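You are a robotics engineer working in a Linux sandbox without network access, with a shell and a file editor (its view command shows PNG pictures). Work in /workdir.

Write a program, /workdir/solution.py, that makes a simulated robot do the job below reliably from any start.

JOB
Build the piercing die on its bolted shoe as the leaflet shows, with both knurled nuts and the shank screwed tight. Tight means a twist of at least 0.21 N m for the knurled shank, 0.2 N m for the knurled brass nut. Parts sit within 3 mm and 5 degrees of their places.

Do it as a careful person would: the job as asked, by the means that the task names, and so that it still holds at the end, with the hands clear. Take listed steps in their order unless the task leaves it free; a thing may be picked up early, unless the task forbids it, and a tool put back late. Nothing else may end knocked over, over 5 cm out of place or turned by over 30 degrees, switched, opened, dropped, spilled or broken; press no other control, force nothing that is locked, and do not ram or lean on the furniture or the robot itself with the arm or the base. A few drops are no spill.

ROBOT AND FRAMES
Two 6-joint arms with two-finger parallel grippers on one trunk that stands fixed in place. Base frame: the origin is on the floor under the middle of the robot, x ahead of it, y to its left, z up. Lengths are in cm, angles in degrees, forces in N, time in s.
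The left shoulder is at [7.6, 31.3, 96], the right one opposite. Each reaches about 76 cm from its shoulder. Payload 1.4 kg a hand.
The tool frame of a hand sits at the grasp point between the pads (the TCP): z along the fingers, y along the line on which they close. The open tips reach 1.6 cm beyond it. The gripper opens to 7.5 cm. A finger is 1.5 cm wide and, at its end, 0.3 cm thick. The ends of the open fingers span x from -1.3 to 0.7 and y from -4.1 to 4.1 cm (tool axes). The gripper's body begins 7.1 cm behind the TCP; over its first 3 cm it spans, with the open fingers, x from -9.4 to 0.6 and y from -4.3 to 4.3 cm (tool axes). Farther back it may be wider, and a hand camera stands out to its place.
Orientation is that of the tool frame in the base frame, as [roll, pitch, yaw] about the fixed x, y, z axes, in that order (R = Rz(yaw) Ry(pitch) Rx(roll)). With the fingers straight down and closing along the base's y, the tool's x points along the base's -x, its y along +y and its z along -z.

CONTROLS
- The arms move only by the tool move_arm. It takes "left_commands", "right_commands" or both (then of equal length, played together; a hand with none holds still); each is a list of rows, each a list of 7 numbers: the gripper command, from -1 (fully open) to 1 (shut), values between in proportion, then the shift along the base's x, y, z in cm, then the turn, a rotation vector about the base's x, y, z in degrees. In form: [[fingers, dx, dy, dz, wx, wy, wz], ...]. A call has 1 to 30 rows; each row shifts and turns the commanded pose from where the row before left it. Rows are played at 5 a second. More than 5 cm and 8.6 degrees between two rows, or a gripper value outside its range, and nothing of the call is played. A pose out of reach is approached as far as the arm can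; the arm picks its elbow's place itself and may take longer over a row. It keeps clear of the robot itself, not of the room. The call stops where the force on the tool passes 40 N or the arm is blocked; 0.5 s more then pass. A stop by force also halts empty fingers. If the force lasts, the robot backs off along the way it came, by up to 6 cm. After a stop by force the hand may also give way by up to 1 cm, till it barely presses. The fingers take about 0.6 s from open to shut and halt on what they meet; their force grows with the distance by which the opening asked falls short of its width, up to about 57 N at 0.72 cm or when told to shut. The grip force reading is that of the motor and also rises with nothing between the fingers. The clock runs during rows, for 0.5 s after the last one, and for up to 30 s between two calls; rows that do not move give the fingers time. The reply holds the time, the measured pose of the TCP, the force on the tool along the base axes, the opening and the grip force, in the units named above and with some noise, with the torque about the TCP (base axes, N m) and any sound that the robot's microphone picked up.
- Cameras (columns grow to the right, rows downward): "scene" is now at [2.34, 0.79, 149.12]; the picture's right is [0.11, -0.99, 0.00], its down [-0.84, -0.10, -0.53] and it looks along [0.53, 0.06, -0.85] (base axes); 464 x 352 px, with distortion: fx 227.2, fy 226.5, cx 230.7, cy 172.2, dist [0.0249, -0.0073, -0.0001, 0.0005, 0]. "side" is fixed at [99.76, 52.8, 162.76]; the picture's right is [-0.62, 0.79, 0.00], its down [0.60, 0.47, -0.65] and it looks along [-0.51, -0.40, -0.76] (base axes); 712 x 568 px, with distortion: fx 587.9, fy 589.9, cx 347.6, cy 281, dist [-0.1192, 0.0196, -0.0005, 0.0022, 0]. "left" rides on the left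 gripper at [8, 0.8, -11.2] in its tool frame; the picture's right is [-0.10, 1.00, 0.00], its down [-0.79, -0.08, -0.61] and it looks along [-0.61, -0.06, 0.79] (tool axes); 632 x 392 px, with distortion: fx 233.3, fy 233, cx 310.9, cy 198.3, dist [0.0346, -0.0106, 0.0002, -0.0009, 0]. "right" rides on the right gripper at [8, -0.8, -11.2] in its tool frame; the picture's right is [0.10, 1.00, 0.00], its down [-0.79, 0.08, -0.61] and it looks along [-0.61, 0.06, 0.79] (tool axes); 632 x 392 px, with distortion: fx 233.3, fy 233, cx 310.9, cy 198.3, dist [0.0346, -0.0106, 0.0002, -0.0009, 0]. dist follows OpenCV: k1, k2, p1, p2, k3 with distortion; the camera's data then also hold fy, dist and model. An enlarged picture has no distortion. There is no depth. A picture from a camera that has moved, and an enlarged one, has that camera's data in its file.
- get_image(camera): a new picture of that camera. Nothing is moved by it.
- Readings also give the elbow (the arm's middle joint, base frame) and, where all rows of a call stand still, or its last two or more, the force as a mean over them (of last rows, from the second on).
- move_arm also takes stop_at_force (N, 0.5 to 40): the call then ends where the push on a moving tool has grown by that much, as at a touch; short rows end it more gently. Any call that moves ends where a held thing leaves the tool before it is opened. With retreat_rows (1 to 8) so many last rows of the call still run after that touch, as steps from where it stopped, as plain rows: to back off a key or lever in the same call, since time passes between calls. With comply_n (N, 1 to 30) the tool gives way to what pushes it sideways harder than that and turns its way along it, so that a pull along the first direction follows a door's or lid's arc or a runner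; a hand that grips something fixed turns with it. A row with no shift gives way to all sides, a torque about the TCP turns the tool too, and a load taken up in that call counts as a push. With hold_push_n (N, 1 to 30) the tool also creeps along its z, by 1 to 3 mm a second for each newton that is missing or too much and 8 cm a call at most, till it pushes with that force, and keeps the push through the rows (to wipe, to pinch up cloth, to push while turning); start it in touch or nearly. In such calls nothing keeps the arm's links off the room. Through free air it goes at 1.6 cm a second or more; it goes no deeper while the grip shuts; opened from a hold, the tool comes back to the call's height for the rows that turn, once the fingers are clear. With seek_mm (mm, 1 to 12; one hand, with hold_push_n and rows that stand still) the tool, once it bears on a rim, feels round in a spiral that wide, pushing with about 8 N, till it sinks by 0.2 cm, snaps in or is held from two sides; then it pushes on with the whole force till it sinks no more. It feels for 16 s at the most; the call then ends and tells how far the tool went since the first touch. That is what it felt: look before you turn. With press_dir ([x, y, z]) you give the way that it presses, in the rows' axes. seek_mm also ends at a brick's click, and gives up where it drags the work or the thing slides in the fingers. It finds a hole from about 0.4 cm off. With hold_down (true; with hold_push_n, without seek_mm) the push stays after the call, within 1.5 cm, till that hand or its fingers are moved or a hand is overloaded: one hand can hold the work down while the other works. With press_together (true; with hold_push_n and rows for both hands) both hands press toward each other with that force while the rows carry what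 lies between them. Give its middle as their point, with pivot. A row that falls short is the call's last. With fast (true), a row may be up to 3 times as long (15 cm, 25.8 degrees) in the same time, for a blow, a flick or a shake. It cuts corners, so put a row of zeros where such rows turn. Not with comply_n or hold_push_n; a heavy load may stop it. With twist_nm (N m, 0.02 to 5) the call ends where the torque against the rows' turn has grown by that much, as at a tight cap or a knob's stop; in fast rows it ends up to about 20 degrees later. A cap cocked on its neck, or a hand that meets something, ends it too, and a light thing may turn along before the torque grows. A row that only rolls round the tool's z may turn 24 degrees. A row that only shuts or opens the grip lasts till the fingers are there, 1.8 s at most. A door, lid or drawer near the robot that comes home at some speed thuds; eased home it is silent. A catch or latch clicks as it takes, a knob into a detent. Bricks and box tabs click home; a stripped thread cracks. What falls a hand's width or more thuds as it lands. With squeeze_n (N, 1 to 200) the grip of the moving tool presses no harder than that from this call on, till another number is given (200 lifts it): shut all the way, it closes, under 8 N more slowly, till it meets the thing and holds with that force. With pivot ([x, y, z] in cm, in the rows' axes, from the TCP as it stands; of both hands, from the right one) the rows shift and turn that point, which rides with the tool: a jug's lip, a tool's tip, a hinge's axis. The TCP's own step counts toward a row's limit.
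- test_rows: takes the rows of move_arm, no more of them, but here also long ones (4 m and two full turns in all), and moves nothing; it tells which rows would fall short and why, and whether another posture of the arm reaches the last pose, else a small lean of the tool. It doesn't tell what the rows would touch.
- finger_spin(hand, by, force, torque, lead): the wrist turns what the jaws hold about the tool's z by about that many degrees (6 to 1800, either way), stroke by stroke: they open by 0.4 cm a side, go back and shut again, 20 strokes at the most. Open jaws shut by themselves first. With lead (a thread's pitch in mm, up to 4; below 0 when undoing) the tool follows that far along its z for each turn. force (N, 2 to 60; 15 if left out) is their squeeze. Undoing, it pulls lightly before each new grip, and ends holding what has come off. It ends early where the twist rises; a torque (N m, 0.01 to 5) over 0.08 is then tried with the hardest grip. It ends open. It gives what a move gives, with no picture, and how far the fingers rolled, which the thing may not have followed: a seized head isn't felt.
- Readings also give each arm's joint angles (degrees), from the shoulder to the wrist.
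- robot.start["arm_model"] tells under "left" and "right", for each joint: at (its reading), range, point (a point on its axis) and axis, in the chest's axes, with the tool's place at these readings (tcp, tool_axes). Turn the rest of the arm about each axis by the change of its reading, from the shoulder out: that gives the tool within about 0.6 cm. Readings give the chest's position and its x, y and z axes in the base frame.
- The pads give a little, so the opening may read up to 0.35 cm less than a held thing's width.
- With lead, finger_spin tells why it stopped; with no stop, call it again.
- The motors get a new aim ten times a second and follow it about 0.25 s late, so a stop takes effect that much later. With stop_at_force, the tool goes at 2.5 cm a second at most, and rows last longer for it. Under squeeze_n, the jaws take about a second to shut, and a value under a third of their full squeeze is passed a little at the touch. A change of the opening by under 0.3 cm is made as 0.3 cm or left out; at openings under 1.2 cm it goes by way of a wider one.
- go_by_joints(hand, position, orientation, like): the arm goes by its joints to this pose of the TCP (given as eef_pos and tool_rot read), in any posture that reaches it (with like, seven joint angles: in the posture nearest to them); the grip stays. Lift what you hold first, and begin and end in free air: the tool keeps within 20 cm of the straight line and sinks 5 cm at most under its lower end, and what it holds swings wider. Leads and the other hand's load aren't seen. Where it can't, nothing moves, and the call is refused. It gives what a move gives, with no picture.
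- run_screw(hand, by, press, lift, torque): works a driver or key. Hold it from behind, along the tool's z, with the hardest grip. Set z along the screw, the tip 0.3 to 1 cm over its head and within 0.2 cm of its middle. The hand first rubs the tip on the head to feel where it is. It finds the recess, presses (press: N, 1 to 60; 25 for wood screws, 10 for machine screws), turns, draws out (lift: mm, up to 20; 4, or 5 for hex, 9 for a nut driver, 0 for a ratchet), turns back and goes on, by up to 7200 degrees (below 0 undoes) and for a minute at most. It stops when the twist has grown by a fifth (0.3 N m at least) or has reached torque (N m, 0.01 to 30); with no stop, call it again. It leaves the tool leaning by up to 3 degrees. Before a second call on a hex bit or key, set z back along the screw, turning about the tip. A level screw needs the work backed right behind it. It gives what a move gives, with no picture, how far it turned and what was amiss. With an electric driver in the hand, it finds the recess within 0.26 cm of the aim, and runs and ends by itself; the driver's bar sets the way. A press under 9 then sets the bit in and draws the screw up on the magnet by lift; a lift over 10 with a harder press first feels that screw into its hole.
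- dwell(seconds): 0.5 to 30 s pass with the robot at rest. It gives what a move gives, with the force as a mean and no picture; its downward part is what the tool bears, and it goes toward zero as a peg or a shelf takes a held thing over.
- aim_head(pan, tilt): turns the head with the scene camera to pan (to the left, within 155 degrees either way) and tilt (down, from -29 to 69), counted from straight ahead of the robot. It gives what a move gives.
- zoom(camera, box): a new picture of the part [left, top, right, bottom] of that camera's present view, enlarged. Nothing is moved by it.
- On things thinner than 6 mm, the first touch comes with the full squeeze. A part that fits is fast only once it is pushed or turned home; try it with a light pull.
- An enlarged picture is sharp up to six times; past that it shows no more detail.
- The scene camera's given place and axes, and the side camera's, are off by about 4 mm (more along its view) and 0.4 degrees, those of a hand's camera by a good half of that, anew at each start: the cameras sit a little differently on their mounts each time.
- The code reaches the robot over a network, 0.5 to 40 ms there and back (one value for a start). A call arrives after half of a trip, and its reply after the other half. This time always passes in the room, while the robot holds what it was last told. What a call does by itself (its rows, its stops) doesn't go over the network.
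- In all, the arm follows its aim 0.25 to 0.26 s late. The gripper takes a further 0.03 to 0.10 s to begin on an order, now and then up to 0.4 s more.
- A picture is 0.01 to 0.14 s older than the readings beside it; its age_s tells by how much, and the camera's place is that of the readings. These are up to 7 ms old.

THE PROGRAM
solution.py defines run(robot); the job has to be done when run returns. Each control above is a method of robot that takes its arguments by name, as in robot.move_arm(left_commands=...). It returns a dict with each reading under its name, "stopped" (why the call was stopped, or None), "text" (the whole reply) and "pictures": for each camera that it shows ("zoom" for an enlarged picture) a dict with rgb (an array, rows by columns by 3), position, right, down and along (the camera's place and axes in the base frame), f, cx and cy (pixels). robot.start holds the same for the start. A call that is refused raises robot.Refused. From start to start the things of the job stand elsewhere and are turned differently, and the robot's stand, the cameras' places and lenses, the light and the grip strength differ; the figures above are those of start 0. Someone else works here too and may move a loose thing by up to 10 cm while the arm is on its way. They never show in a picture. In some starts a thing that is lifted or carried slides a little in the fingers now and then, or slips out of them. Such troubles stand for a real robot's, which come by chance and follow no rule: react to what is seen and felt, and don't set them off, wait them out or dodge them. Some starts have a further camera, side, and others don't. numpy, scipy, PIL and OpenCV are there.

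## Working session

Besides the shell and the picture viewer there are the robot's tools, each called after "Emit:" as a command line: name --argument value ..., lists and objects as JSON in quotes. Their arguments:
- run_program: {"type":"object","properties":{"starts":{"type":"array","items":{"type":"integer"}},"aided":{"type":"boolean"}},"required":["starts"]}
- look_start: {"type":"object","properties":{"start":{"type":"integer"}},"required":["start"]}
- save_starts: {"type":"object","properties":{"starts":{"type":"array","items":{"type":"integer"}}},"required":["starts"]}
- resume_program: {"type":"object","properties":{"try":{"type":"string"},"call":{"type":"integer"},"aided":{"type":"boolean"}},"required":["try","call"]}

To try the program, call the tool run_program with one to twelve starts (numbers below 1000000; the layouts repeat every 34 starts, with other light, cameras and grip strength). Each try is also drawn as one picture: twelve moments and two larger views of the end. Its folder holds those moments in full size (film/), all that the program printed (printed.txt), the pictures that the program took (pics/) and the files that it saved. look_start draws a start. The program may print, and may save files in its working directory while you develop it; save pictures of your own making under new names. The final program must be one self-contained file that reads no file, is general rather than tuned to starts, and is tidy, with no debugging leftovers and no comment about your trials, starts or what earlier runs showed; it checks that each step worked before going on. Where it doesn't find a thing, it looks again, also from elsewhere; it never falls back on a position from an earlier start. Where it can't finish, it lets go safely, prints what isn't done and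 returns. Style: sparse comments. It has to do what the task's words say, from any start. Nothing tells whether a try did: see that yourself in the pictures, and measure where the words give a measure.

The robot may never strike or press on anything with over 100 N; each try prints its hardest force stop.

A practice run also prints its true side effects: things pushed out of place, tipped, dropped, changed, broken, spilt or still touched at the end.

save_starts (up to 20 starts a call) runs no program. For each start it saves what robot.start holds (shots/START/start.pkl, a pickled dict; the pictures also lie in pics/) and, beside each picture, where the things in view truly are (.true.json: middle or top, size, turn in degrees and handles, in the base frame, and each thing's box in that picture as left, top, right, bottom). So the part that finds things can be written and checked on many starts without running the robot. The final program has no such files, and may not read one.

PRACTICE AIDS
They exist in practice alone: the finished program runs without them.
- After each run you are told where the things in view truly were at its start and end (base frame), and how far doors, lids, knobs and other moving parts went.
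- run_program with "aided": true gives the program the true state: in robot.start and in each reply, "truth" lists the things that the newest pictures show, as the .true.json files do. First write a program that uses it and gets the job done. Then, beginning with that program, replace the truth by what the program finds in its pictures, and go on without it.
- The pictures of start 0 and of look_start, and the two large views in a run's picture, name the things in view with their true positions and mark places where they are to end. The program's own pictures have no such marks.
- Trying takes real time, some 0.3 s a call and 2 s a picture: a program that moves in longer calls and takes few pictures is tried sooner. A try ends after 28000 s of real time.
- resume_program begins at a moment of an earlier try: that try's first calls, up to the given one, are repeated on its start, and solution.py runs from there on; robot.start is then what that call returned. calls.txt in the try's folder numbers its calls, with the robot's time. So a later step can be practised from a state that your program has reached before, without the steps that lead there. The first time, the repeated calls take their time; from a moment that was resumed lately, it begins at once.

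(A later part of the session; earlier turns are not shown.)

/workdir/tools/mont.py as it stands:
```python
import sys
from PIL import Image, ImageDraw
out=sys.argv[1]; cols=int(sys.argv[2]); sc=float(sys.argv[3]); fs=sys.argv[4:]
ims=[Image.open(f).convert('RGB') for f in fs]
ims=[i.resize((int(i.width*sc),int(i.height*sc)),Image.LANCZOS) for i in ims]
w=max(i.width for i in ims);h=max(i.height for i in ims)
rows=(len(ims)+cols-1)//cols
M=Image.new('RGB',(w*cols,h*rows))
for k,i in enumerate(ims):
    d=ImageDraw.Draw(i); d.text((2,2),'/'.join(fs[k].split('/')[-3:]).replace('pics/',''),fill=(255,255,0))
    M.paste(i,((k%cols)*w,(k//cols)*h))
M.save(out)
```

```bash
cd /workdir; ls runs/032_start32 runs/032_start32/film; wc -l runs/032_start32/calls.txt; head -3 runs/032_start32/calls.txt | cut -c1-300; ls runs/032_start32/pics | wc -l; cat /tmp/lst.py /tmp/mont.py
```

```text
runs/032_start32:
calls.txt
film
film.png
pics
printed.txt
solution.py

runs/032_start32/film:
00_0s.png
01_62s.png
02_113s.png
03_176s.png
04_261s.png
05_412s.png
06_624s.png
07_746s.png
08_889s.png
09_1047s.png
10_1245s.png
11_1441s.png
1063 runs/032_start32/calls.txt
1 4.3 s move_arm
2 4.3 s zoom
3 8.0 s move_arm
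802
import json,glob,sys,os
import numpy as np
from PIL import Image
d=sys.argv[1]
for f in sorted(glob.glob(d+'/pics/*.json'), key=lambda f:int(os.path.basename(f).split('_')[0])):
    j=json.load(open(f))
    n=int(os.path.basename(f).split('_')[0])
    p=np.array(j['position']);a=np.array(j['along'])
    if p[2]<135 and n>=int(sys.argv[2]):
        hit=p+a*(74.6-p[2])/a[2]
        print(n, np.round(p,1), 'hit',np.round(hit[:2],1), 'f',round(j['f']), Image.open(f[:-5]+'.png').size)
import sys,glob
from PIL import Image, ImageDraw
d=sys.argv[1]; ns=sys.argv[2:]
W,H=520,320; C=3
im=Image.new('RGB',(W*C,H*((len(ns)+C-1)//C)))
for i,n in enumerate(ns):
    f=glob.glob(f'{d}/pics/{int(n):03d}_*.png')[0]
    p=Image.open(f).convert('RGB'); p.thumbnail((W,H)); ImageDraw.Draw(p).text((4,4),n,fill=(255,255,0))
    im.paste(p,((i%C)*W,(i//C)*H))
im.save('/workdir/pics/m.png')
```

View /workdir/runs/032_start32/film.png

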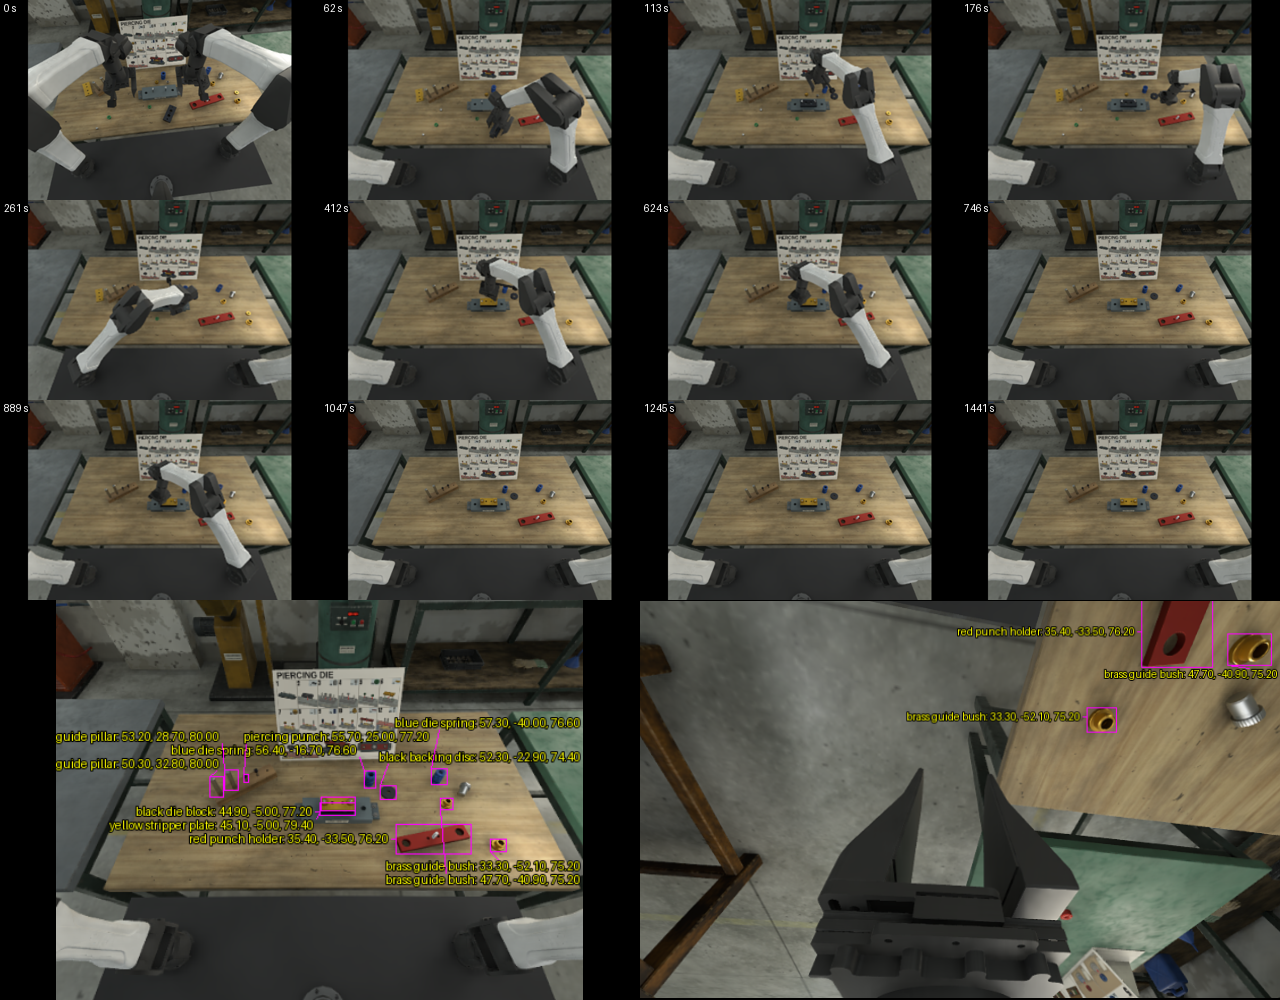

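```bash
cd /workdir; python3 /tmp/lst.py runs/032_start32 380 | awk '{print}' | cut -c1-70 | awk 'NR<=120' | paste - - ; awk '{print $1,$2,$4}' runs/032_start32/calls.txt | awk '$3=="aim_head"{printf "%s@%s ",$1,$2}'
```

```text
381 [ 46.6 -13.2  93.2] hit [44.1  5.7] f 493 (632, 389)	383 [ 31.7 -56.2  90.2] hit [ 44.7 -54.1] f 885 (632, 389)
385 [ 30.6 -55.9  88.8] hit [ 42.1 -54. ] f 1318 (632, 389)	390 [ 43.7 -16.1  96.1] hit [46.2  1.8] f 1391 (632, 389)
391 [ 43.7 -16.1  96. ] hit [46.2  1.8] f 498 (632, 389)	394 [ 44.2 -16.5  94.6] hit [46.8  0.4] f 1390 (632, 389)
395 [ 44.2 -16.5  94.6] hit [46.8  0.4] f 504 (632, 389)	402 [ 44.7 -16.7  96. ] hit [46.2  1.5] f 708 (632, 389)
404 [ 53.8 -14.4  93.9] hit [34.   1.6] f 585 (632, 389)	407 [ 53.7 -14.5  91.4] hit [36.2 -0.2] f 532 (632, 389)
413 [ 53.7 -14.7  91.4] hit [36.6 -0.2] f 528 (632, 389)	416 [ 53.7 -14.6  91.3] hit [36.6 -0.8] f 535 (632, 389)
420 [ 53.8 -14.5  91.4] hit [36.6 -0.5] f 539 (632, 389)	425 [ 53.6 -14.4  91.2] hit [36.4 -0.7] f 534 (632, 389)
429 [ 53.8 -14.3  91.2] hit [36.7 -0.8] f 539 (632, 389)	433 [ 53.8 -14.4  91.3] hit [36.9 -0.7] f 546 (632, 389)
437 [ 53.7 -14.6  90.8] hit [37. -1.] f 539 (632, 389)	440 [ 53.8 -14.5  90.9] hit [37. -1.] f 545 (632, 389)
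443 [ 53.7 -14.5  90.9] hit [36.8 -1. ] f 547 (632, 389)	452 [42.1  2.  93.5] hit [ 47.8 -20.2] f 549 (632, 389)
454 [50.9  1.9 97.3] hit [55.3 -8.4] f 1126 (632, 389)	456 [51.   1.5 93.4] hit [54.6 -7. ] f 1395 (632, 389)
458 [51.   1.9 90.9] hit [54.3 -5.5] f 1329 (632, 389)	484 [45.6 -8.9 86.5] hit [63.   2.2] f 848 (632, 389)
486 [45.8 -8.7 85.3] hit [61.3  1.3] f 1307 (632, 389)	494 [33.4 -1.9 93.3] hit [64.1  3.2] f 1393 (632, 389)
495 [33.4 -1.9 93.3] hit [64.1  3.2] f 470 (632, 389)	497 [33.5 -1.8 92.2] hit [62.6  2.9] f 1393 (632, 389)
498 [33.5 -1.8 92.2] hit [62.6  2.9] f 488 (632, 389)	503 [33.3 -1.8 92.9] hit [63.1  2.5] f 577 (632, 389)
505 [54.2 -5.3 93.2] hit [33.7  7.2] f 602 (632, 389)	508 [54.4 -5.  91.1] hit [35.6  6.1] f 550 (632, 389)
517 [54.5 -5.  91.1] hit [35.4  6.2] f 553 (632, 389)	527 [54.6 -4.9 91. ] hit [35.6  6.1] f 555 (632, 389)
535 [54.6 -5.  90.9] hit [35.9  5.9] f 550 (632, 389)	544 [54.6 -5.  90.9] hit [35.8  5.8] f 550 (632, 389)
552 [54.6 -4.9 90.9] hit [35.8  6.1] f 552 (632, 389)	575 [38.  -7.7 97.1] hit [51.1  6.9] f 832 (632, 389)
577 [54.3 -4.5 93.1] hit [33.4  7.4] f 593 (632, 389)	579 [54.6 -5.1 91. ] hit [35.7  6.1] f 554 (632, 389)
587 [54.6 -4.9 90.9] hit [35.8  6.1] f 553 (632, 389)	596 [54.5 -5.  91. ] hit [35.8  5.9] f 553 (632, 389)
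604 [54.5 -5.  91. ] hit [35.6  5.9] f 552 (632, 389)	614 [54.3 -4.9 91.1] hit [35.6  6.3] f 552 (632, 389)
622 [54.4 -5.  91.1] hit [35.7  6.1] f 556 (632, 389)	645 [37.8 -7.4 97.2] hit [50.8  7.1] f 834 (632, 389)
647 [54.2 -5.2 92.8] hit [33.4  6.6] f 585 (632, 389)	649 [54.4 -4.9 91. ] hit [35.5  6.1] f 549 (632, 389)
657 [54.5 -5.  90.9] hit [35.7  6.1] f 550 (632, 389)	667 [54.6 -5.1 91. ] hit [35.6  6. ] f 552 (632, 389)
675 [54.6 -4.9 91. ] hit [35.7  6.1] f 554 (632, 389)	683 [54.6 -4.9 91. ] hit [35.7  6. ] f 555 (632, 389)
692 [54.5 -5.  91. ] hit [35.6  6. ] f 551 (632, 389)	715 [38.  -7.5 97. ] hit [50.9  6.8] f 827 (632, 389)
717 [54.3 -4.5 93.3] hit [33.2  7.6] f 596 (632, 389)	719 [54.6 -5.1 91. ] hit [35.7  6. ] f 547 (632, 389)
727 [54.6 -5.  91.1] hit [35.7  6.3] f 556 (632, 389)	736 [54.6 -5.1 91.1] hit [35.7  6. ] f 558 (632, 389)
744 [54.5 -5.  91.1] hit [35.4  6.2] f 553 (632, 389)	754 [54.3 -5.3 90.8] hit [35.6  5.9] f 544 (632, 389)
764 [54.6 -5.1 91.2] hit [35.5  6.2] f 557 (632, 389)	788 [37.8 -7.6 97.5] hit [50.9  7. ] f 743 (632, 389)
790 [54.3 -4.7 93.2] hit [33.2  7.4] f 598 (632, 389)	794 [54.4 -5.  90.6] hit [35.7  5.8] f 539 (632, 389)
802 [54.4 -5.  91.3] hit [35.4  6.3] f 557 (632, 389)	812 [54.4 -4.8 91.3] hit [35.4  6.4] f 560 (632, 389)
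821 [54.6 -5.1 91.3] hit [35.7  6.1] f 562 (632, 389)	830 [54.4 -4.9 91.2] hit [35.5  6.2] f 554 (632, 389)
840 [54.7 -4.8 91.6] hit [35.4  6.3] f 566 (632, 389)	863 [37.9 -7.5 97.2] hit [50.9  7. ] f 836 (632, 389)
865 [54.3 -4.6 93.6] hit [33.1  7.7] f 604 (632, 389)	867 [54.6 -5.1 91.1] hit [35.7  6. ] f 549 (632, 389)
875 [54.6 -4.9 91.2] hit [35.6  6.5] f 557 (632, 389)	883 [54.4 -5.1 91.1] hit [35.4  6.2] f 553 (632, 389)
892 [54.5 -5.  91.2] hit [35.6  6.3] f 555 (632, 389)	900 [54.5 -5.  91.2] hit [35.5  6.2] f 554 (632, 389)
908 [54.4 -5.  91.2] hit [35.3  6.3] f 553 (632, 389)	931 [37.8 -7.4 97.4] hit [51.1  7.3] f 841 (632, 389)
933 [54.5 -5.2 93.2] hit [33.4  7.3] f 599 (632, 389)	935 [54.4 -4.8 91.1] hit [35.6  6.3] f 550 (632, 389)
943 [54.6 -4.9 91.1] hit [35.8  6.2] f 553 (632, 389)	951 [54.4 -5.1 91.2] hit [35.6  6.1] f 555 (632, 389)
959 [54.5 -5.  91.2] hit [35.6  6.3] f 553 (632, 389)	968 [54.6 -5.  91.2] hit [35.7  6.1] f 561 (632, 389)
976 [54.6 -5.1 91.2] hit [35.6  6. ] f 562 (632, 389)	999 [38.2 -7.6 97.5] hit [51.5  7.1] f 836 (632, 389)
1001 [54.3 -4.5 93.3] hit [33.2  7.8] f 599 (632, 389)	1005 [54.6 -5.  90.8] hit [35.8  5.9] f 544 (632, 389)
1013 [54.4 -5.  91.1] hit [35.7  6.2] f 551 (632, 389)	1021 [54.5 -5.1 91.1] hit [35.5  6.2] f 556 (632, 389)
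1029 [54.5 -5.1 91.2] hit [35.7  6.1] f 558 (632, 389)	1039 [54.4 -5.1 91.1] hit [35.6  6.1] f 554 (632, 389)
1047 [54.4 -5.1 91.2] hit [35.5  6. ] f 557 (632, 389)	1070 [37.9 -7.7 97.2] hit [50.8  6.6] f 732 (632, 389)
1072 [54.2 -4.7 93.5] hit [32.9  7.7] f 603 (632, 389)	1074 [54.5 -5.1 91. ] hit [35.6  6. ] f 551 (632, 389)
1082 [54.4 -5.2 91.1] hit [35.6  6.1] f 555 (632, 389)	1090 [54.5 -5.  91.1] hit [35.7  6.1] f 553 (632, 389)
1098 [54.5 -5.1 91.1] hit [35.5  6.2] f 554 (632, 389)	1107 [54.5 -5.  91.2] hit [35.6  6.2] f 559 (632, 389)
1115 [54.6 -5.1 91.1] hit [35.6  6.1] f 557 (632, 389)	
5@9.4 68@103.1 175@186.2 425@530.0 512@648.0 580@745.6 648@843.0 719@943.3 793@1047.2 860@1147.2 927@1245.1 997@1344.2 
```

```bash
cd /workdir; python3 /tmp/mont.py runs/032_start32 443 452 458 484 498 503 508 527 552 575 622 1070
```

```text
(no output)
```

View /workdir/pics/m.png

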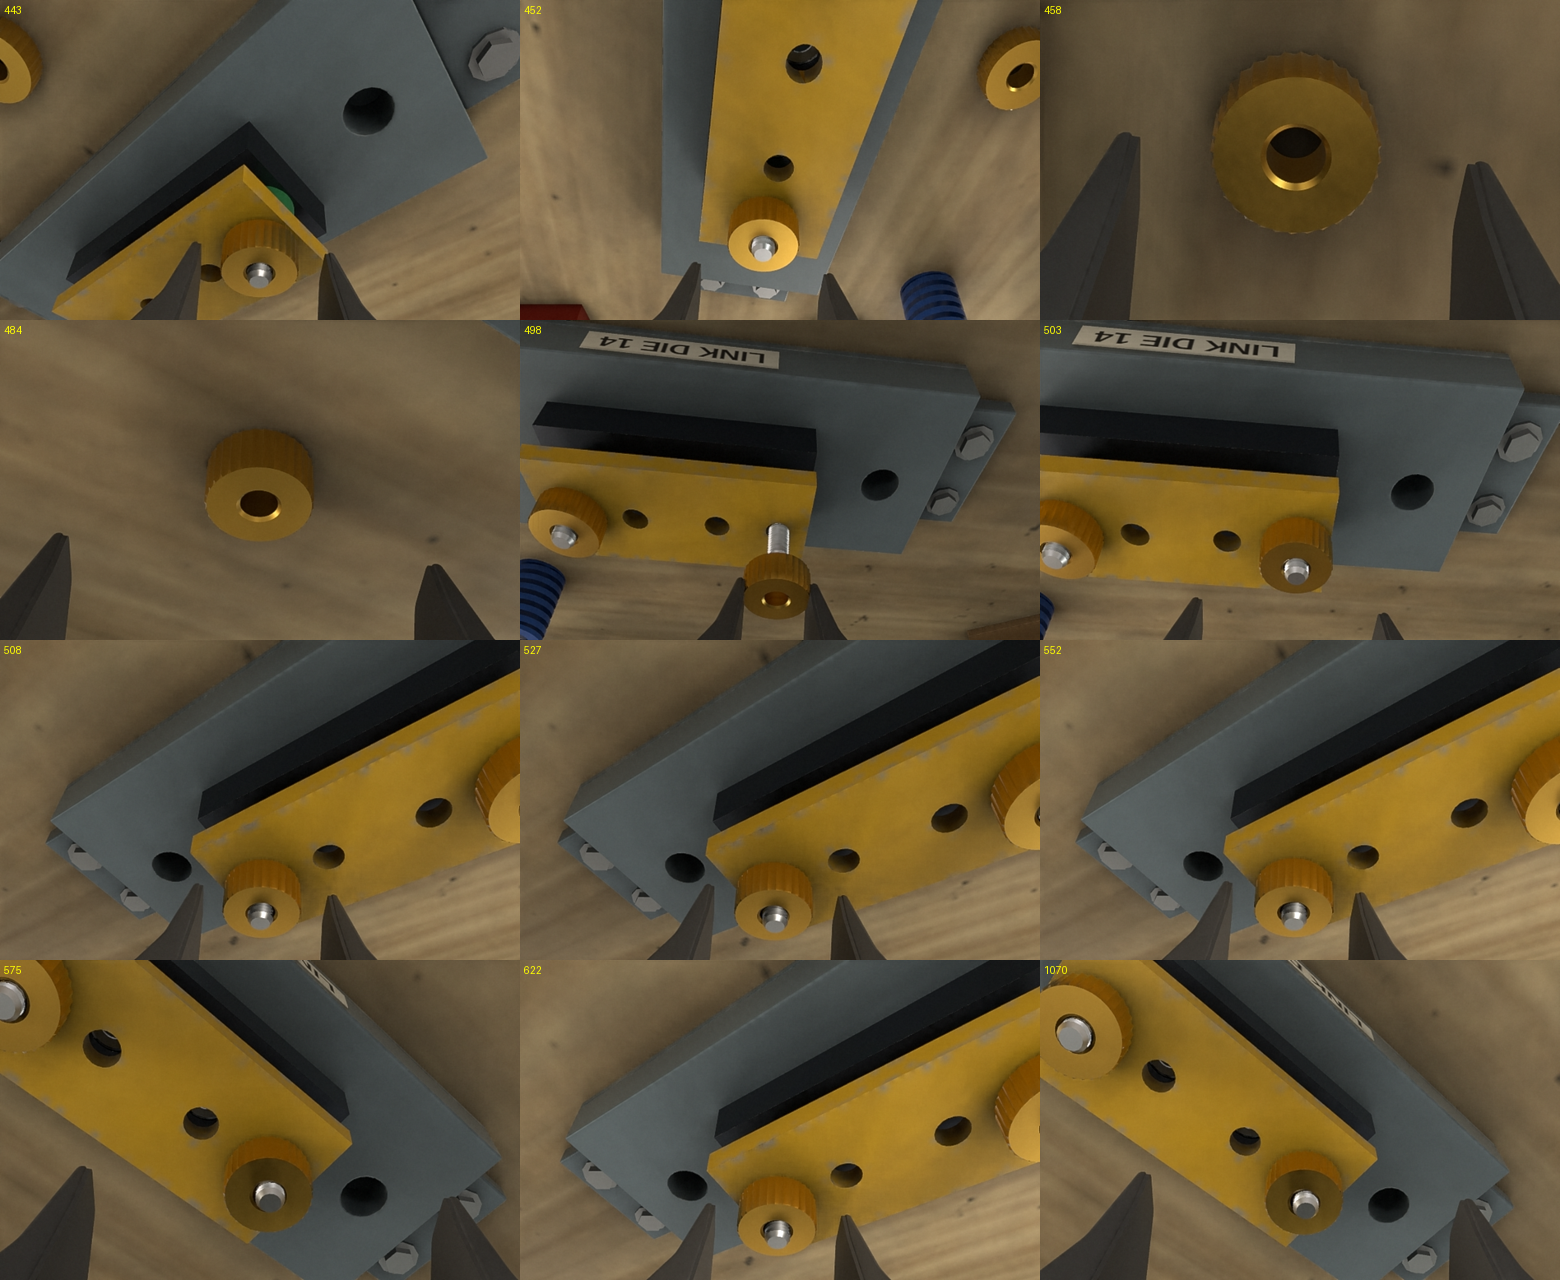

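```bash
cd /workdir; sed -n 40,70p src/e_arm.py; sed -n 180,333p src/e_arm.py; sed -n 445,515p runs/032_start32/calls.txt | paste - - - -
```

```text
    W = T @ inv(TOOL)
    x, y, z = np.moveaxis(W[..., :3, 3] - base_of(side), -1, 0)
    a = np.arctan2(y, x)
    M = hinge(2, -np.degrees(a)) @ W
    pitch = np.arctan2(M[..., 0, 2], M[..., 2, 2])
    x, z, fore = np.hypot(x, y) - 2 + 7.4 * np.sin(pitch), z + 7.4 * np.cos(pitch), norm(FORE)
    bend = np.arccos(np.clip((x * x + z * z - UPPER ** 2 - fore ** 2) / (2 * UPPER * fore), -1, 1))
    s = np.arctan2(x, z) - np.arctan2(fore * np.sin(bend), UPPER + fore * np.cos(bend))
    e = bend + np.arctan2(FORE[2], FORE[0])
    return np.degrees(np.stack([a, s, e, pitch - s - e + np.pi, -np.arcsin(np.clip(M[..., 1, 2], -1, 1)),
                                np.arctan2(M[..., 1, 0], M[..., 1, 1])], -1))


def slack(q):
    return np.minimum(q - LIMITS[0], LIMITS[1] - q).min(-1)


def jacobian(side, q, point=np.zeros(3)):
    T = forward(side, q + .01 * np.eye(7, 6))
    return np.array([difference(T[6], moved, point) for moved in T[:6]]).T / .01


def eased(rows):
    """Shares of a way after each of about so many rows, starting and ending gently."""
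    steps = np.ones(int(np.ceil(rows)) + (rows > 1))
    steps[[0, -1]] = .5
    if rows > 4:
        steps = np.r_[steps[:-1], .7, .35, .15]
    return np.cumsum(steps) / steps.sum()



    def rows_to(self, command, fast=False):
        command = np.clip(command, LIMITS[0] - OVERRUN, LIMITS[1] + OVERRUN)
        d, self.command = difference(forward(self.side, self.command), forward(self.side, command)), command
        parts = int(max(norm(d[:3]) / 4.9, norm(d[3:]) / 8.5) / (3 if fast else 1)) + 1
        return [[self.fingers, *(d / parts).tolist()]] * parts

    def send(self, rows, fast=False):
        for k in range(0, len(rows), 30):
            self.read(self.robot.move_arm(**{self.name + '_commands': rows[k:k + 30]}, fast=fast))
            if self.held and self.opening < .25:
                name, self.held, self.load = self.held.name, None, 0.0
                raise Trouble(f'the {name} slipped out of the fingers')
            if self.halted:
                return False
        return True

    def sag(self, q):
        if not self.load:
            return np.zeros(6)
        rise = jacobian(self.side, q, apply(self.in_hand, self.held.shape.centre))[2] / 100
        return -np.degrees(np.degrees(rise) * self.load / STIFFNESS)

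    def follow(self, path, touching=False, opening=None, fast=False):
        """Leads the joints along a path, each aimed ahead by its play, after the fingers if an opening is given."""
        rows, start, last, way = [], self.q, self.q, np.zeros(6)
        rest = before = self.motors
        if opening is not None:
            rows = self.finger_rows(opening)
        for q in path:
            going = abs(q - last) > .3 * SCATTER
            way, last = np.where(going, np.sign(q - last), way), np.where(going, q, last)
            lead = self.play * way - self.bias - self.sag(q)
            self.gears = np.where(going, q + FLEX * lead, self.gears)
            rest = np.where(going, self.gears + LASH * way, rest)
            rows += self.rows_to(rest + lead, fast)
        self.gears = self.gears - 2 * LASH * way * (abs(last - start) > 1)
        expected, bends = self.command - lead, np.array([start, *path])[-9:, 2]
        # After a move with a nearly straight elbow, the hand takes a while to come to where it is read.
        if not touching and bends.min() < 37 and np.ptp(bends) > 5:
            rows += [[self.fingers] + [0.] * 6] * 8
        if not self.send(rows, fast):
            return False
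        crept = np.sign(self.motors - before) * (way == 0) * (abs(self.motors - before) > 1.2 * SCATTER)
        self.lag = expected - self.play * crept - self.motors
        self.fade_bias(min(.02 + .01 * abs(self.q - start).max(), .3))
        if not touching and not fast and (way + crept).any():
            self.learn_play(way + crept)
            self.mind_obstacle()
        note('      move', way.astype(int), 'lag', self.lag, 'bias', self.bias, 'play', self.play, 'e %.0f' % self.q[2], 'shift', getattr(self, 'shifts', ''), crept.astype(int) if crept.any() else '')  # dev
        return True

    def fade_bias(self, drift):
        keep = np.repeat([1, np.sqrt(1 - (drift / BIAS) ** 2), 1], 6)
        self.bias *= keep[6]
        self.joint_doubt *= np.outer(keep, keep)
        self.joint_doubt[6:12, 6:12] += np.eye(6) * drift ** 2

    def learn_play(self, way):
        """Corrects the commanded pose, the bias and the play by the lag of the joints that have moved."""
        T, moved = forward(self.side, self.command), way != 0
        shift = np.linalg.lstsq(jacobian(self.side, self.motors + self.lag / 2), block_diag(np.eye(3), T[:3, :3]), rcond=None)[0]
        H, lag = np.c_[shift, np.eye(6), -np.diag(way)][moved], self.lag[moved]
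        P = self.joint_doubt + block_diag(leeway(.02, .05), np.zeros((6, 6)), np.diag(.01 * PLAY * moved) ** 2)
        scatter = np.diag(np.hypot(SCATTER, VAGUE / np.sin(np.radians(max(self.q[2], 20) - 14) / 2))[moved]) ** 2
        surprise = lag @ np.linalg.solve(H @ P @ H.T + scatter, lag) / len(lag)
        gain = P @ H.T @ np.linalg.inv(H @ P @ H.T + scatter * max(surprise / 3, 1))
        change, self.joint_doubt = -gain @ lag, P - gain @ H @ P
        self.command = inverse(self.side, shifted(T, change[:3]) @ frame(R=turn(change[3:6])))
        self.bias, self.play = self.bias + change[6:12], np.clip(self.play + change[12:], .4 * PLAY, 2 * PLAY)
        self.shifts = getattr(self, 'shifts', 0) + change[:6]  # dev

    def mind_obstacle(self):
        """Gives up where move after move ends far from its aim, rather than press on."""
        miss = jacobian(self.side, self.motors)[:3] @ self.lag
        self.strays = self.strays + 1 if norm(miss) > 1.8 else 0
        if self.strays > 2:
            self.strays = 0
            self.joint_doubt[:6, :6] += leeway(1, 3)
            raise Trouble('the hand has run against something')

    def bear(self, load):
        before = self.sag(self.q)
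        self.load = load
        self.joint_doubt[6:12, 6:12] += np.diag(.3 * (self.sag(self.q) - before)) ** 2

    def sweep(self, corners):
        """The path along straight lines in joint space."""
        path = []
        for a, b in zip(corners, corners[1:]):
            T = forward(self.side, np.linspace(a, b, 5))
            steps = np.array([difference(A, B) for A, B in zip(T, T[1:])])
            rows = 4 * max(norm(steps[:, :3]).max() / 4.3, norm(steps[:, 3:]).max() / 7.6)
            path += list(a + np.outer(eased(rows), b - a)) if rows > .01 else []
        return path or [corners[-1]]

    def line(self, goal, pace, point=np.zeros(3)):
        """The path that takes a point of the tool straight to where it is in the goal pose."""
        d, pivot = difference(self.pose, goal, point), apply(self.pose, point)
        shares = eased(max(norm(d[:3]) / pace, norm(d[3:]) / 7, .5))
        path = self.joints_for(np.array([nudged(self.pose, d * share, pivot) for share in shares]))
        if slack(path[-1]) < -3.5:
            raise Trouble('out of reach')
        return path

    def glide(self, goal, pace=1.5, touching=False):
        return self.follow(self.line(goal, pace), touching)

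    def trim(self, goal, weights, point=np.zeros(3), tries=3):
        """Corrects the pose with those joints that promise the least weighted miss, till that miss is below one."""
        for _ in range(tries):
            miss = weights @ difference(self.pose, goal, point)
            if norm(miss) < 1:
                break
            J = weights @ jacobian(self.side, self.q + self.error[:6], point)
            plans = []
            for code in range(64):
                used = J * (code >> np.arange(6) & 1)
                step = np.linalg.solve(used.T @ used + .05 * np.eye(6), used.T @ miss)
                plans.append((norm(miss - used @ step) ** 2 + .6 * np.sum((used * SCATTER) ** 2), code, step))
            _, code, step = min(plans)
            if not code:
                break
            if not self.follow(self.sweep([self.q, self.q + step])):
                return False
        return True

    def shoulder_way(self, q, point):
        """How the shoulder turns, and how the pose changes at a point of the tool, for each cm that this point rises by it."""
        way = jacobian(self.side, q + self.error[:6], point)[:, 1]
        return np.eye(6)[1] / way[2], way / way[2]

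    def dip(self, depth, point, touching=True):
        """Lowers a point of the tool by the shoulder alone, whose arc does not stray as a straight way does."""
        step = -depth * self.shoulder_way(self.q, point)[0]
        return self.follow(self.q + np.outer(eased(abs(depth) / .5), step), touching)

    def set_opening(self, opening):
        """The opening that the next move brings about."""
        self.fingers = float(np.clip(1 - 2 * opening / WIDEST, -1, 1))

    def finger_rows(self, opening):
        """Rows that take any strain off the joints, so that they do not creep, and then set the fingers."""
        rows = self.rows_to(self.motors - self.bias - self.sag(self.q))
        self.set_opening(opening)
        return rows + [[self.fingers] + [0.] * 6]

    def work_fingers(self, opening):
        self.send(self.finger_rows(opening))

    def twist(self, path, opening, fast):
        """Follows a clockwise path. Tells the torque (N m) that the roll joint's lag shows at its end, or None if it was stopped."""
        if self.follow([*path[2:-2:5 if fast else 2], path[-1]], True, opening, fast):
            return -np.radians(self.lag[5]) * STIFFNESS[5]
445 542.7 s zoom	446 543.9 s move_arm	447 544.6 s move_arm	448 545.4 s move_arm
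449 546.1 s move_arm	450 547.2 s move_arm	451 548.5 s move_arm	452 552.5 s move_arm
453 552.5 s zoom	454 552.5 s zoom	455 554.0 s move_arm	456 554.0 s zoom
457 554.1 s zoom	458 555.6 s move_arm	459 557.0 s move_arm	460 558.5 s move_arm
461 558.6 s zoom	462 565.1 s move_arm	463 565.1 s zoom	464 567.2 s move_arm
465 567.9 s move_arm	466 567.9 s zoom	467 570.5 s move_arm	468 572.1 s move_arm
469 573.6 s move_arm	470 575.1 s move_arm	471 576.8 s move_arm	472 577.9 s move_arm
473 581.2 s move_arm	474 582.0 s move_arm	475 582.0 s zoom	476 584.7 s move_arm
477 586.2 s move_arm	478 587.7 s move_arm	479 589.3 s move_arm	480 590.8 s move_arm
481 592.2 s move_arm	482 595.5 s move_arm	483 596.2 s move_arm	484 596.2 s zoom
485 598.9 s move_arm	486 600.4 s move_arm	487 601.9 s move_arm	488 603.5 s move_arm
489 605.0 s move_arm	490 606.1 s move_arm	491 609.4 s move_arm	492 609.4 s zoom
493 612.5 s move_arm	494 614.2 s move_arm	495 615.7 s move_arm	496 617.4 s move_arm
497 618.9 s move_arm	498 620.2 s move_arm	499 623.5 s move_arm	500 623.5 s zoom
501 626.4 s move_arm	502 627.9 s move_arm	503 629.4 s move_arm	504 630.9 s move_arm
505 632.4 s move_arm	506 633.7 s move_arm	507 637.3 s move_arm	508 637.3 s zoom
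509 638.8 s move_arm	510 645.5 s move_arm	511 647.0 s move_arm	512 648.0 s aim_head
513 648.0 s get_image	514 648.0 s zoom	515 648.0 s zoom	
```

```bash
cd /workdir; for f in runs/0{17,18,19,20,21,22,27}_start*/log.txt; do echo "$f: $(grep -v '  move' $f | awk '/ NUT /{printf "| NUT%s ax=%s%s%s ", $4, $(NF-3),$(NF-2),$(NF-1); w=1} /check nut/&&w{s=$0; sub(/.*check nut /,"",s); sub(/hand.*/,"",s); gsub(/[][]/," ",s); split(s,a," "); printf "h=%s ",a[4]; w=0} /slipped/&&/nut/{printf "SLIP "} /DROP/&&/nut/{printf "DROP "}')"; done | cut -c1-260; cat src/x_drop.py | head -60
```

```text
runs/017_start15/log.txt: | NUT-4 ax=[-0.0.1.] h=0.79 | NUT4 ax=[-0.-0.1.] h=0.81 
runs/017_start16/log.txt: | NUT-4 ax=[-0.-0.1.] h=0.82 | NUT4 ax=[0.0.1.] h=0.82 
runs/017_start17/log.txt: | NUT-4 ax=0.-0.1.] h=0.85 | NUT4 ax=0.-0.1.] h=0.83 
runs/017_start18/log.txt: | NUT-4 ax=[0.0.1.] h=0.85 | NUT4 ax=0.-0.1.] h=0.74 
runs/018_start10/log.txt: | NUT-4 ax=[-0.0.1.] h=0.83 | NUT4 ax=0.-0.1.] h=0.82 
runs/018_start11/log.txt: | NUT-4 ax=[-0.0.1.] h=0.81 | NUT4 ax=1.][47.5. | NUT4 ax=[0.0.1.] h=0.82 
runs/018_start12/log.txt: | NUT-4 ax=0.-0.1.] h=0.8 | NUT4 ax=0.-0.1.] h=0.83 
runs/018_start13/log.txt: | NUT-4 ax=[-0.0.1.] h=0.85 | NUT4 ax=[-0.0.1.] h=0.77 
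runs/019_start19/log.txt: | NUT-4 ax=[-0.0.1.] h=0.83 | NUT4 ax=[-0.-0.1.] h=0.76 
runs/019_start3/log.txt: | NUT-4 ax=[-0.-0.1.] h=0.83 | NUT4 ax=[-0.-0.1.] h=0.81 
runs/019_start4/log.txt: | NUT-4 ax=[-0.0.1.] SLIP | NUT-4 ax=[-0.0.1.] h=0.91 | NUT4 ax=[-0.0.1.] SLIP | NUT4 ax=[-0.0.1.] h=0.75 
runs/019_start9/log.txt: | NUT-4 ax=0.-0.1.] h=0.83 | NUT4 ax=0.-0.1.] h=0.75 
runs/020_start35/log.txt: | NUT-4 ax=[-0.0.1.] h=0.83 | NUT4 ax=[-0.-0.1.] h=0.78 
runs/020_start40/log.txt: | NUT-4 ax=[-0.0.1.] h=0.81 | NUT4 ax=[-0.0.1.] h=0.8 
runs/020_start42/log.txt: | NUT-4 ax=[-0.0.1.] h=0.83 | NUT4 ax=0.-0.1.] h=0.76 
runs/020_start48/log.txt: | NUT-4 ax=[-0.-0.1.] h=0.84 | NUT4 ax=1.][37.14. | NUT4 ax=[0.0.1.] h=0.84 
runs/021_start69/log.txt: 
runs/021_start73/log.txt: 
runs/021_start75/log.txt: 
runs/021_start80/log.txt: 
runs/022_start104/log.txt: | NUT-4 ax=0.-0.1.] DROP SLIP | NUT-4 ax=[-0.-0.1.] h=0.83 | NUT4 ax=[-0.-0.1.] DROP SLIP | NUT4 ax=[-0.-0.1.] h=0.83 
runs/022_start108/log.txt: | NUT-4 ax=[-0.-0.1.] DROP SLIP | NUT-4 ax=[-0.-0.1.] h=0.82 | NUT4 ax=[-0.-0.1.] | NUT4 ax=[-0.-0.1.] | NUT4 ax=[-0.-0.1.] DROP SLIP | NUT4 ax=0.-0.1.] | NUT4 ax=0.-0.1.] | NUT4 ax=0.-0.1.] | NUT4 ax=[-0.-0.1.] h=0.84 
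runs/022_start111/log.txt: 
runs/022_start118/log.txt: 
runs/027_start20/log.txt: | NUT-4 ax=[-0.-0.1.] h=0.81 | NUT4 ax=0.-0.1.] h=0.76 
runs/027_start21/log.txt: | NUT-4 ax=[0.0.1.] h=0.8 | NUT4 ax=1.][40.-5. | NUT4 ax=[0.0.1.] h=0.78 
runs/027_start22/log.txt: | NUT-4 ax=0.-0.1.] h=0.84 | NUT4 ax=0.-0.1.] h=0.77 
runs/027_start23/log.txt: | NUT-4 ax=[-0.0.1.] h=0.82 | NUT4 ax=[-0.0.1.] h=0.98 


PATIENCE = 1150
RNG = np.random.default_rng(START)


class Drill(Job):
    dropped = ()

    def insert(self, arm, seat, like):
        if seat not in self.dropped:
            self.dropped += (seat,)
            for other in self.arms:
                if other is not arm:
                    self.park(other)
            goal = arm.joints_for(shifted(self.mouth(seat, like), 1.8 * Z) @ inv(arm.in_hand))
            path = arm.sweep(route(self.room(), arm, goal, arm.opening))
            k = int(RNG.integers(1, 8)) * int(RNG.random() < .6)
            if k:
                arm.follow(path[:k])
            note('DROP', seat.shape.name, k, arm.held.position, 'bottom %.1f' % (arm.held.points()[:, 2].min() - TABLE))
            arm.work_fingers(arm.opening + .7)
            arm.robot.dwell(seconds=.5)
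            arm.work_fingers(0)
            note('DROP kept', arm.opening)
        return Job.insert(self, arm, seat, like)

    def screw(self, seat, height):
        self.built[seat], self.pending = self.pending, None
        raise StopIteration

    def fit(self, seat):
        with suppress(StopIteration):
            Job.fit(self, seat)

    def build(self):
        for seat in SEATS[9:] if START % 4 else SEATS:
            if seat not in self.built:
                try:
                    self.persist(partial(self.fit, seat))
                except Trouble as e:
                    note('FAILED', seat.shape.name, e)
                    if seat.shape in (PILLAR, HOLDER) or 'long' in str(e):
                        return
                    self.free_hands()
            checkpoint(self)


def run(robot):
    robot = Counted(robot)
    job = resumed(robot)
    try:
        if not job:
            job = Drill(robot)
            job.prepare()
        job.build()
        job.free_hands()
    except Exception:
        traceback.print_exc(file=sys.stdout)
```

```bash
cd /workdir; python3 - <<'E'
from PIL import Image
import glob
d='runs/032_start32/pics/'
def g(n): return Image.open(glob.glob(d+'%03d_*.png'%n)[0]).convert('RGB')
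ns=[385,390,394,402,458,486,494,497,503]
im=Image.new('RGB',(632*3,389*3))
for i,n in enumerate(ns): im.paste(g(n),((i%3)*632,(i//3)*389))
im.resize((1580,972)).save('pics/m.png')
E
sed -n 415,426p runs/032_start32/calls.txt | paste - - - -; grep -rl "crack" runs/0*/log.txt | head
```

```text
415 515.0 s zoom	416 515.8 s move_arm	417 515.9 s zoom	418 517.3 s move_arm
419 518.0 s move_arm	420 518.9 s move_arm	421 520.0 s move_arm	422 521.3 s move_arm
423 523.2 s move_arm	424 529.0 s move_arm	425 530.0 s aim_head	426 530.0 s get_image
```

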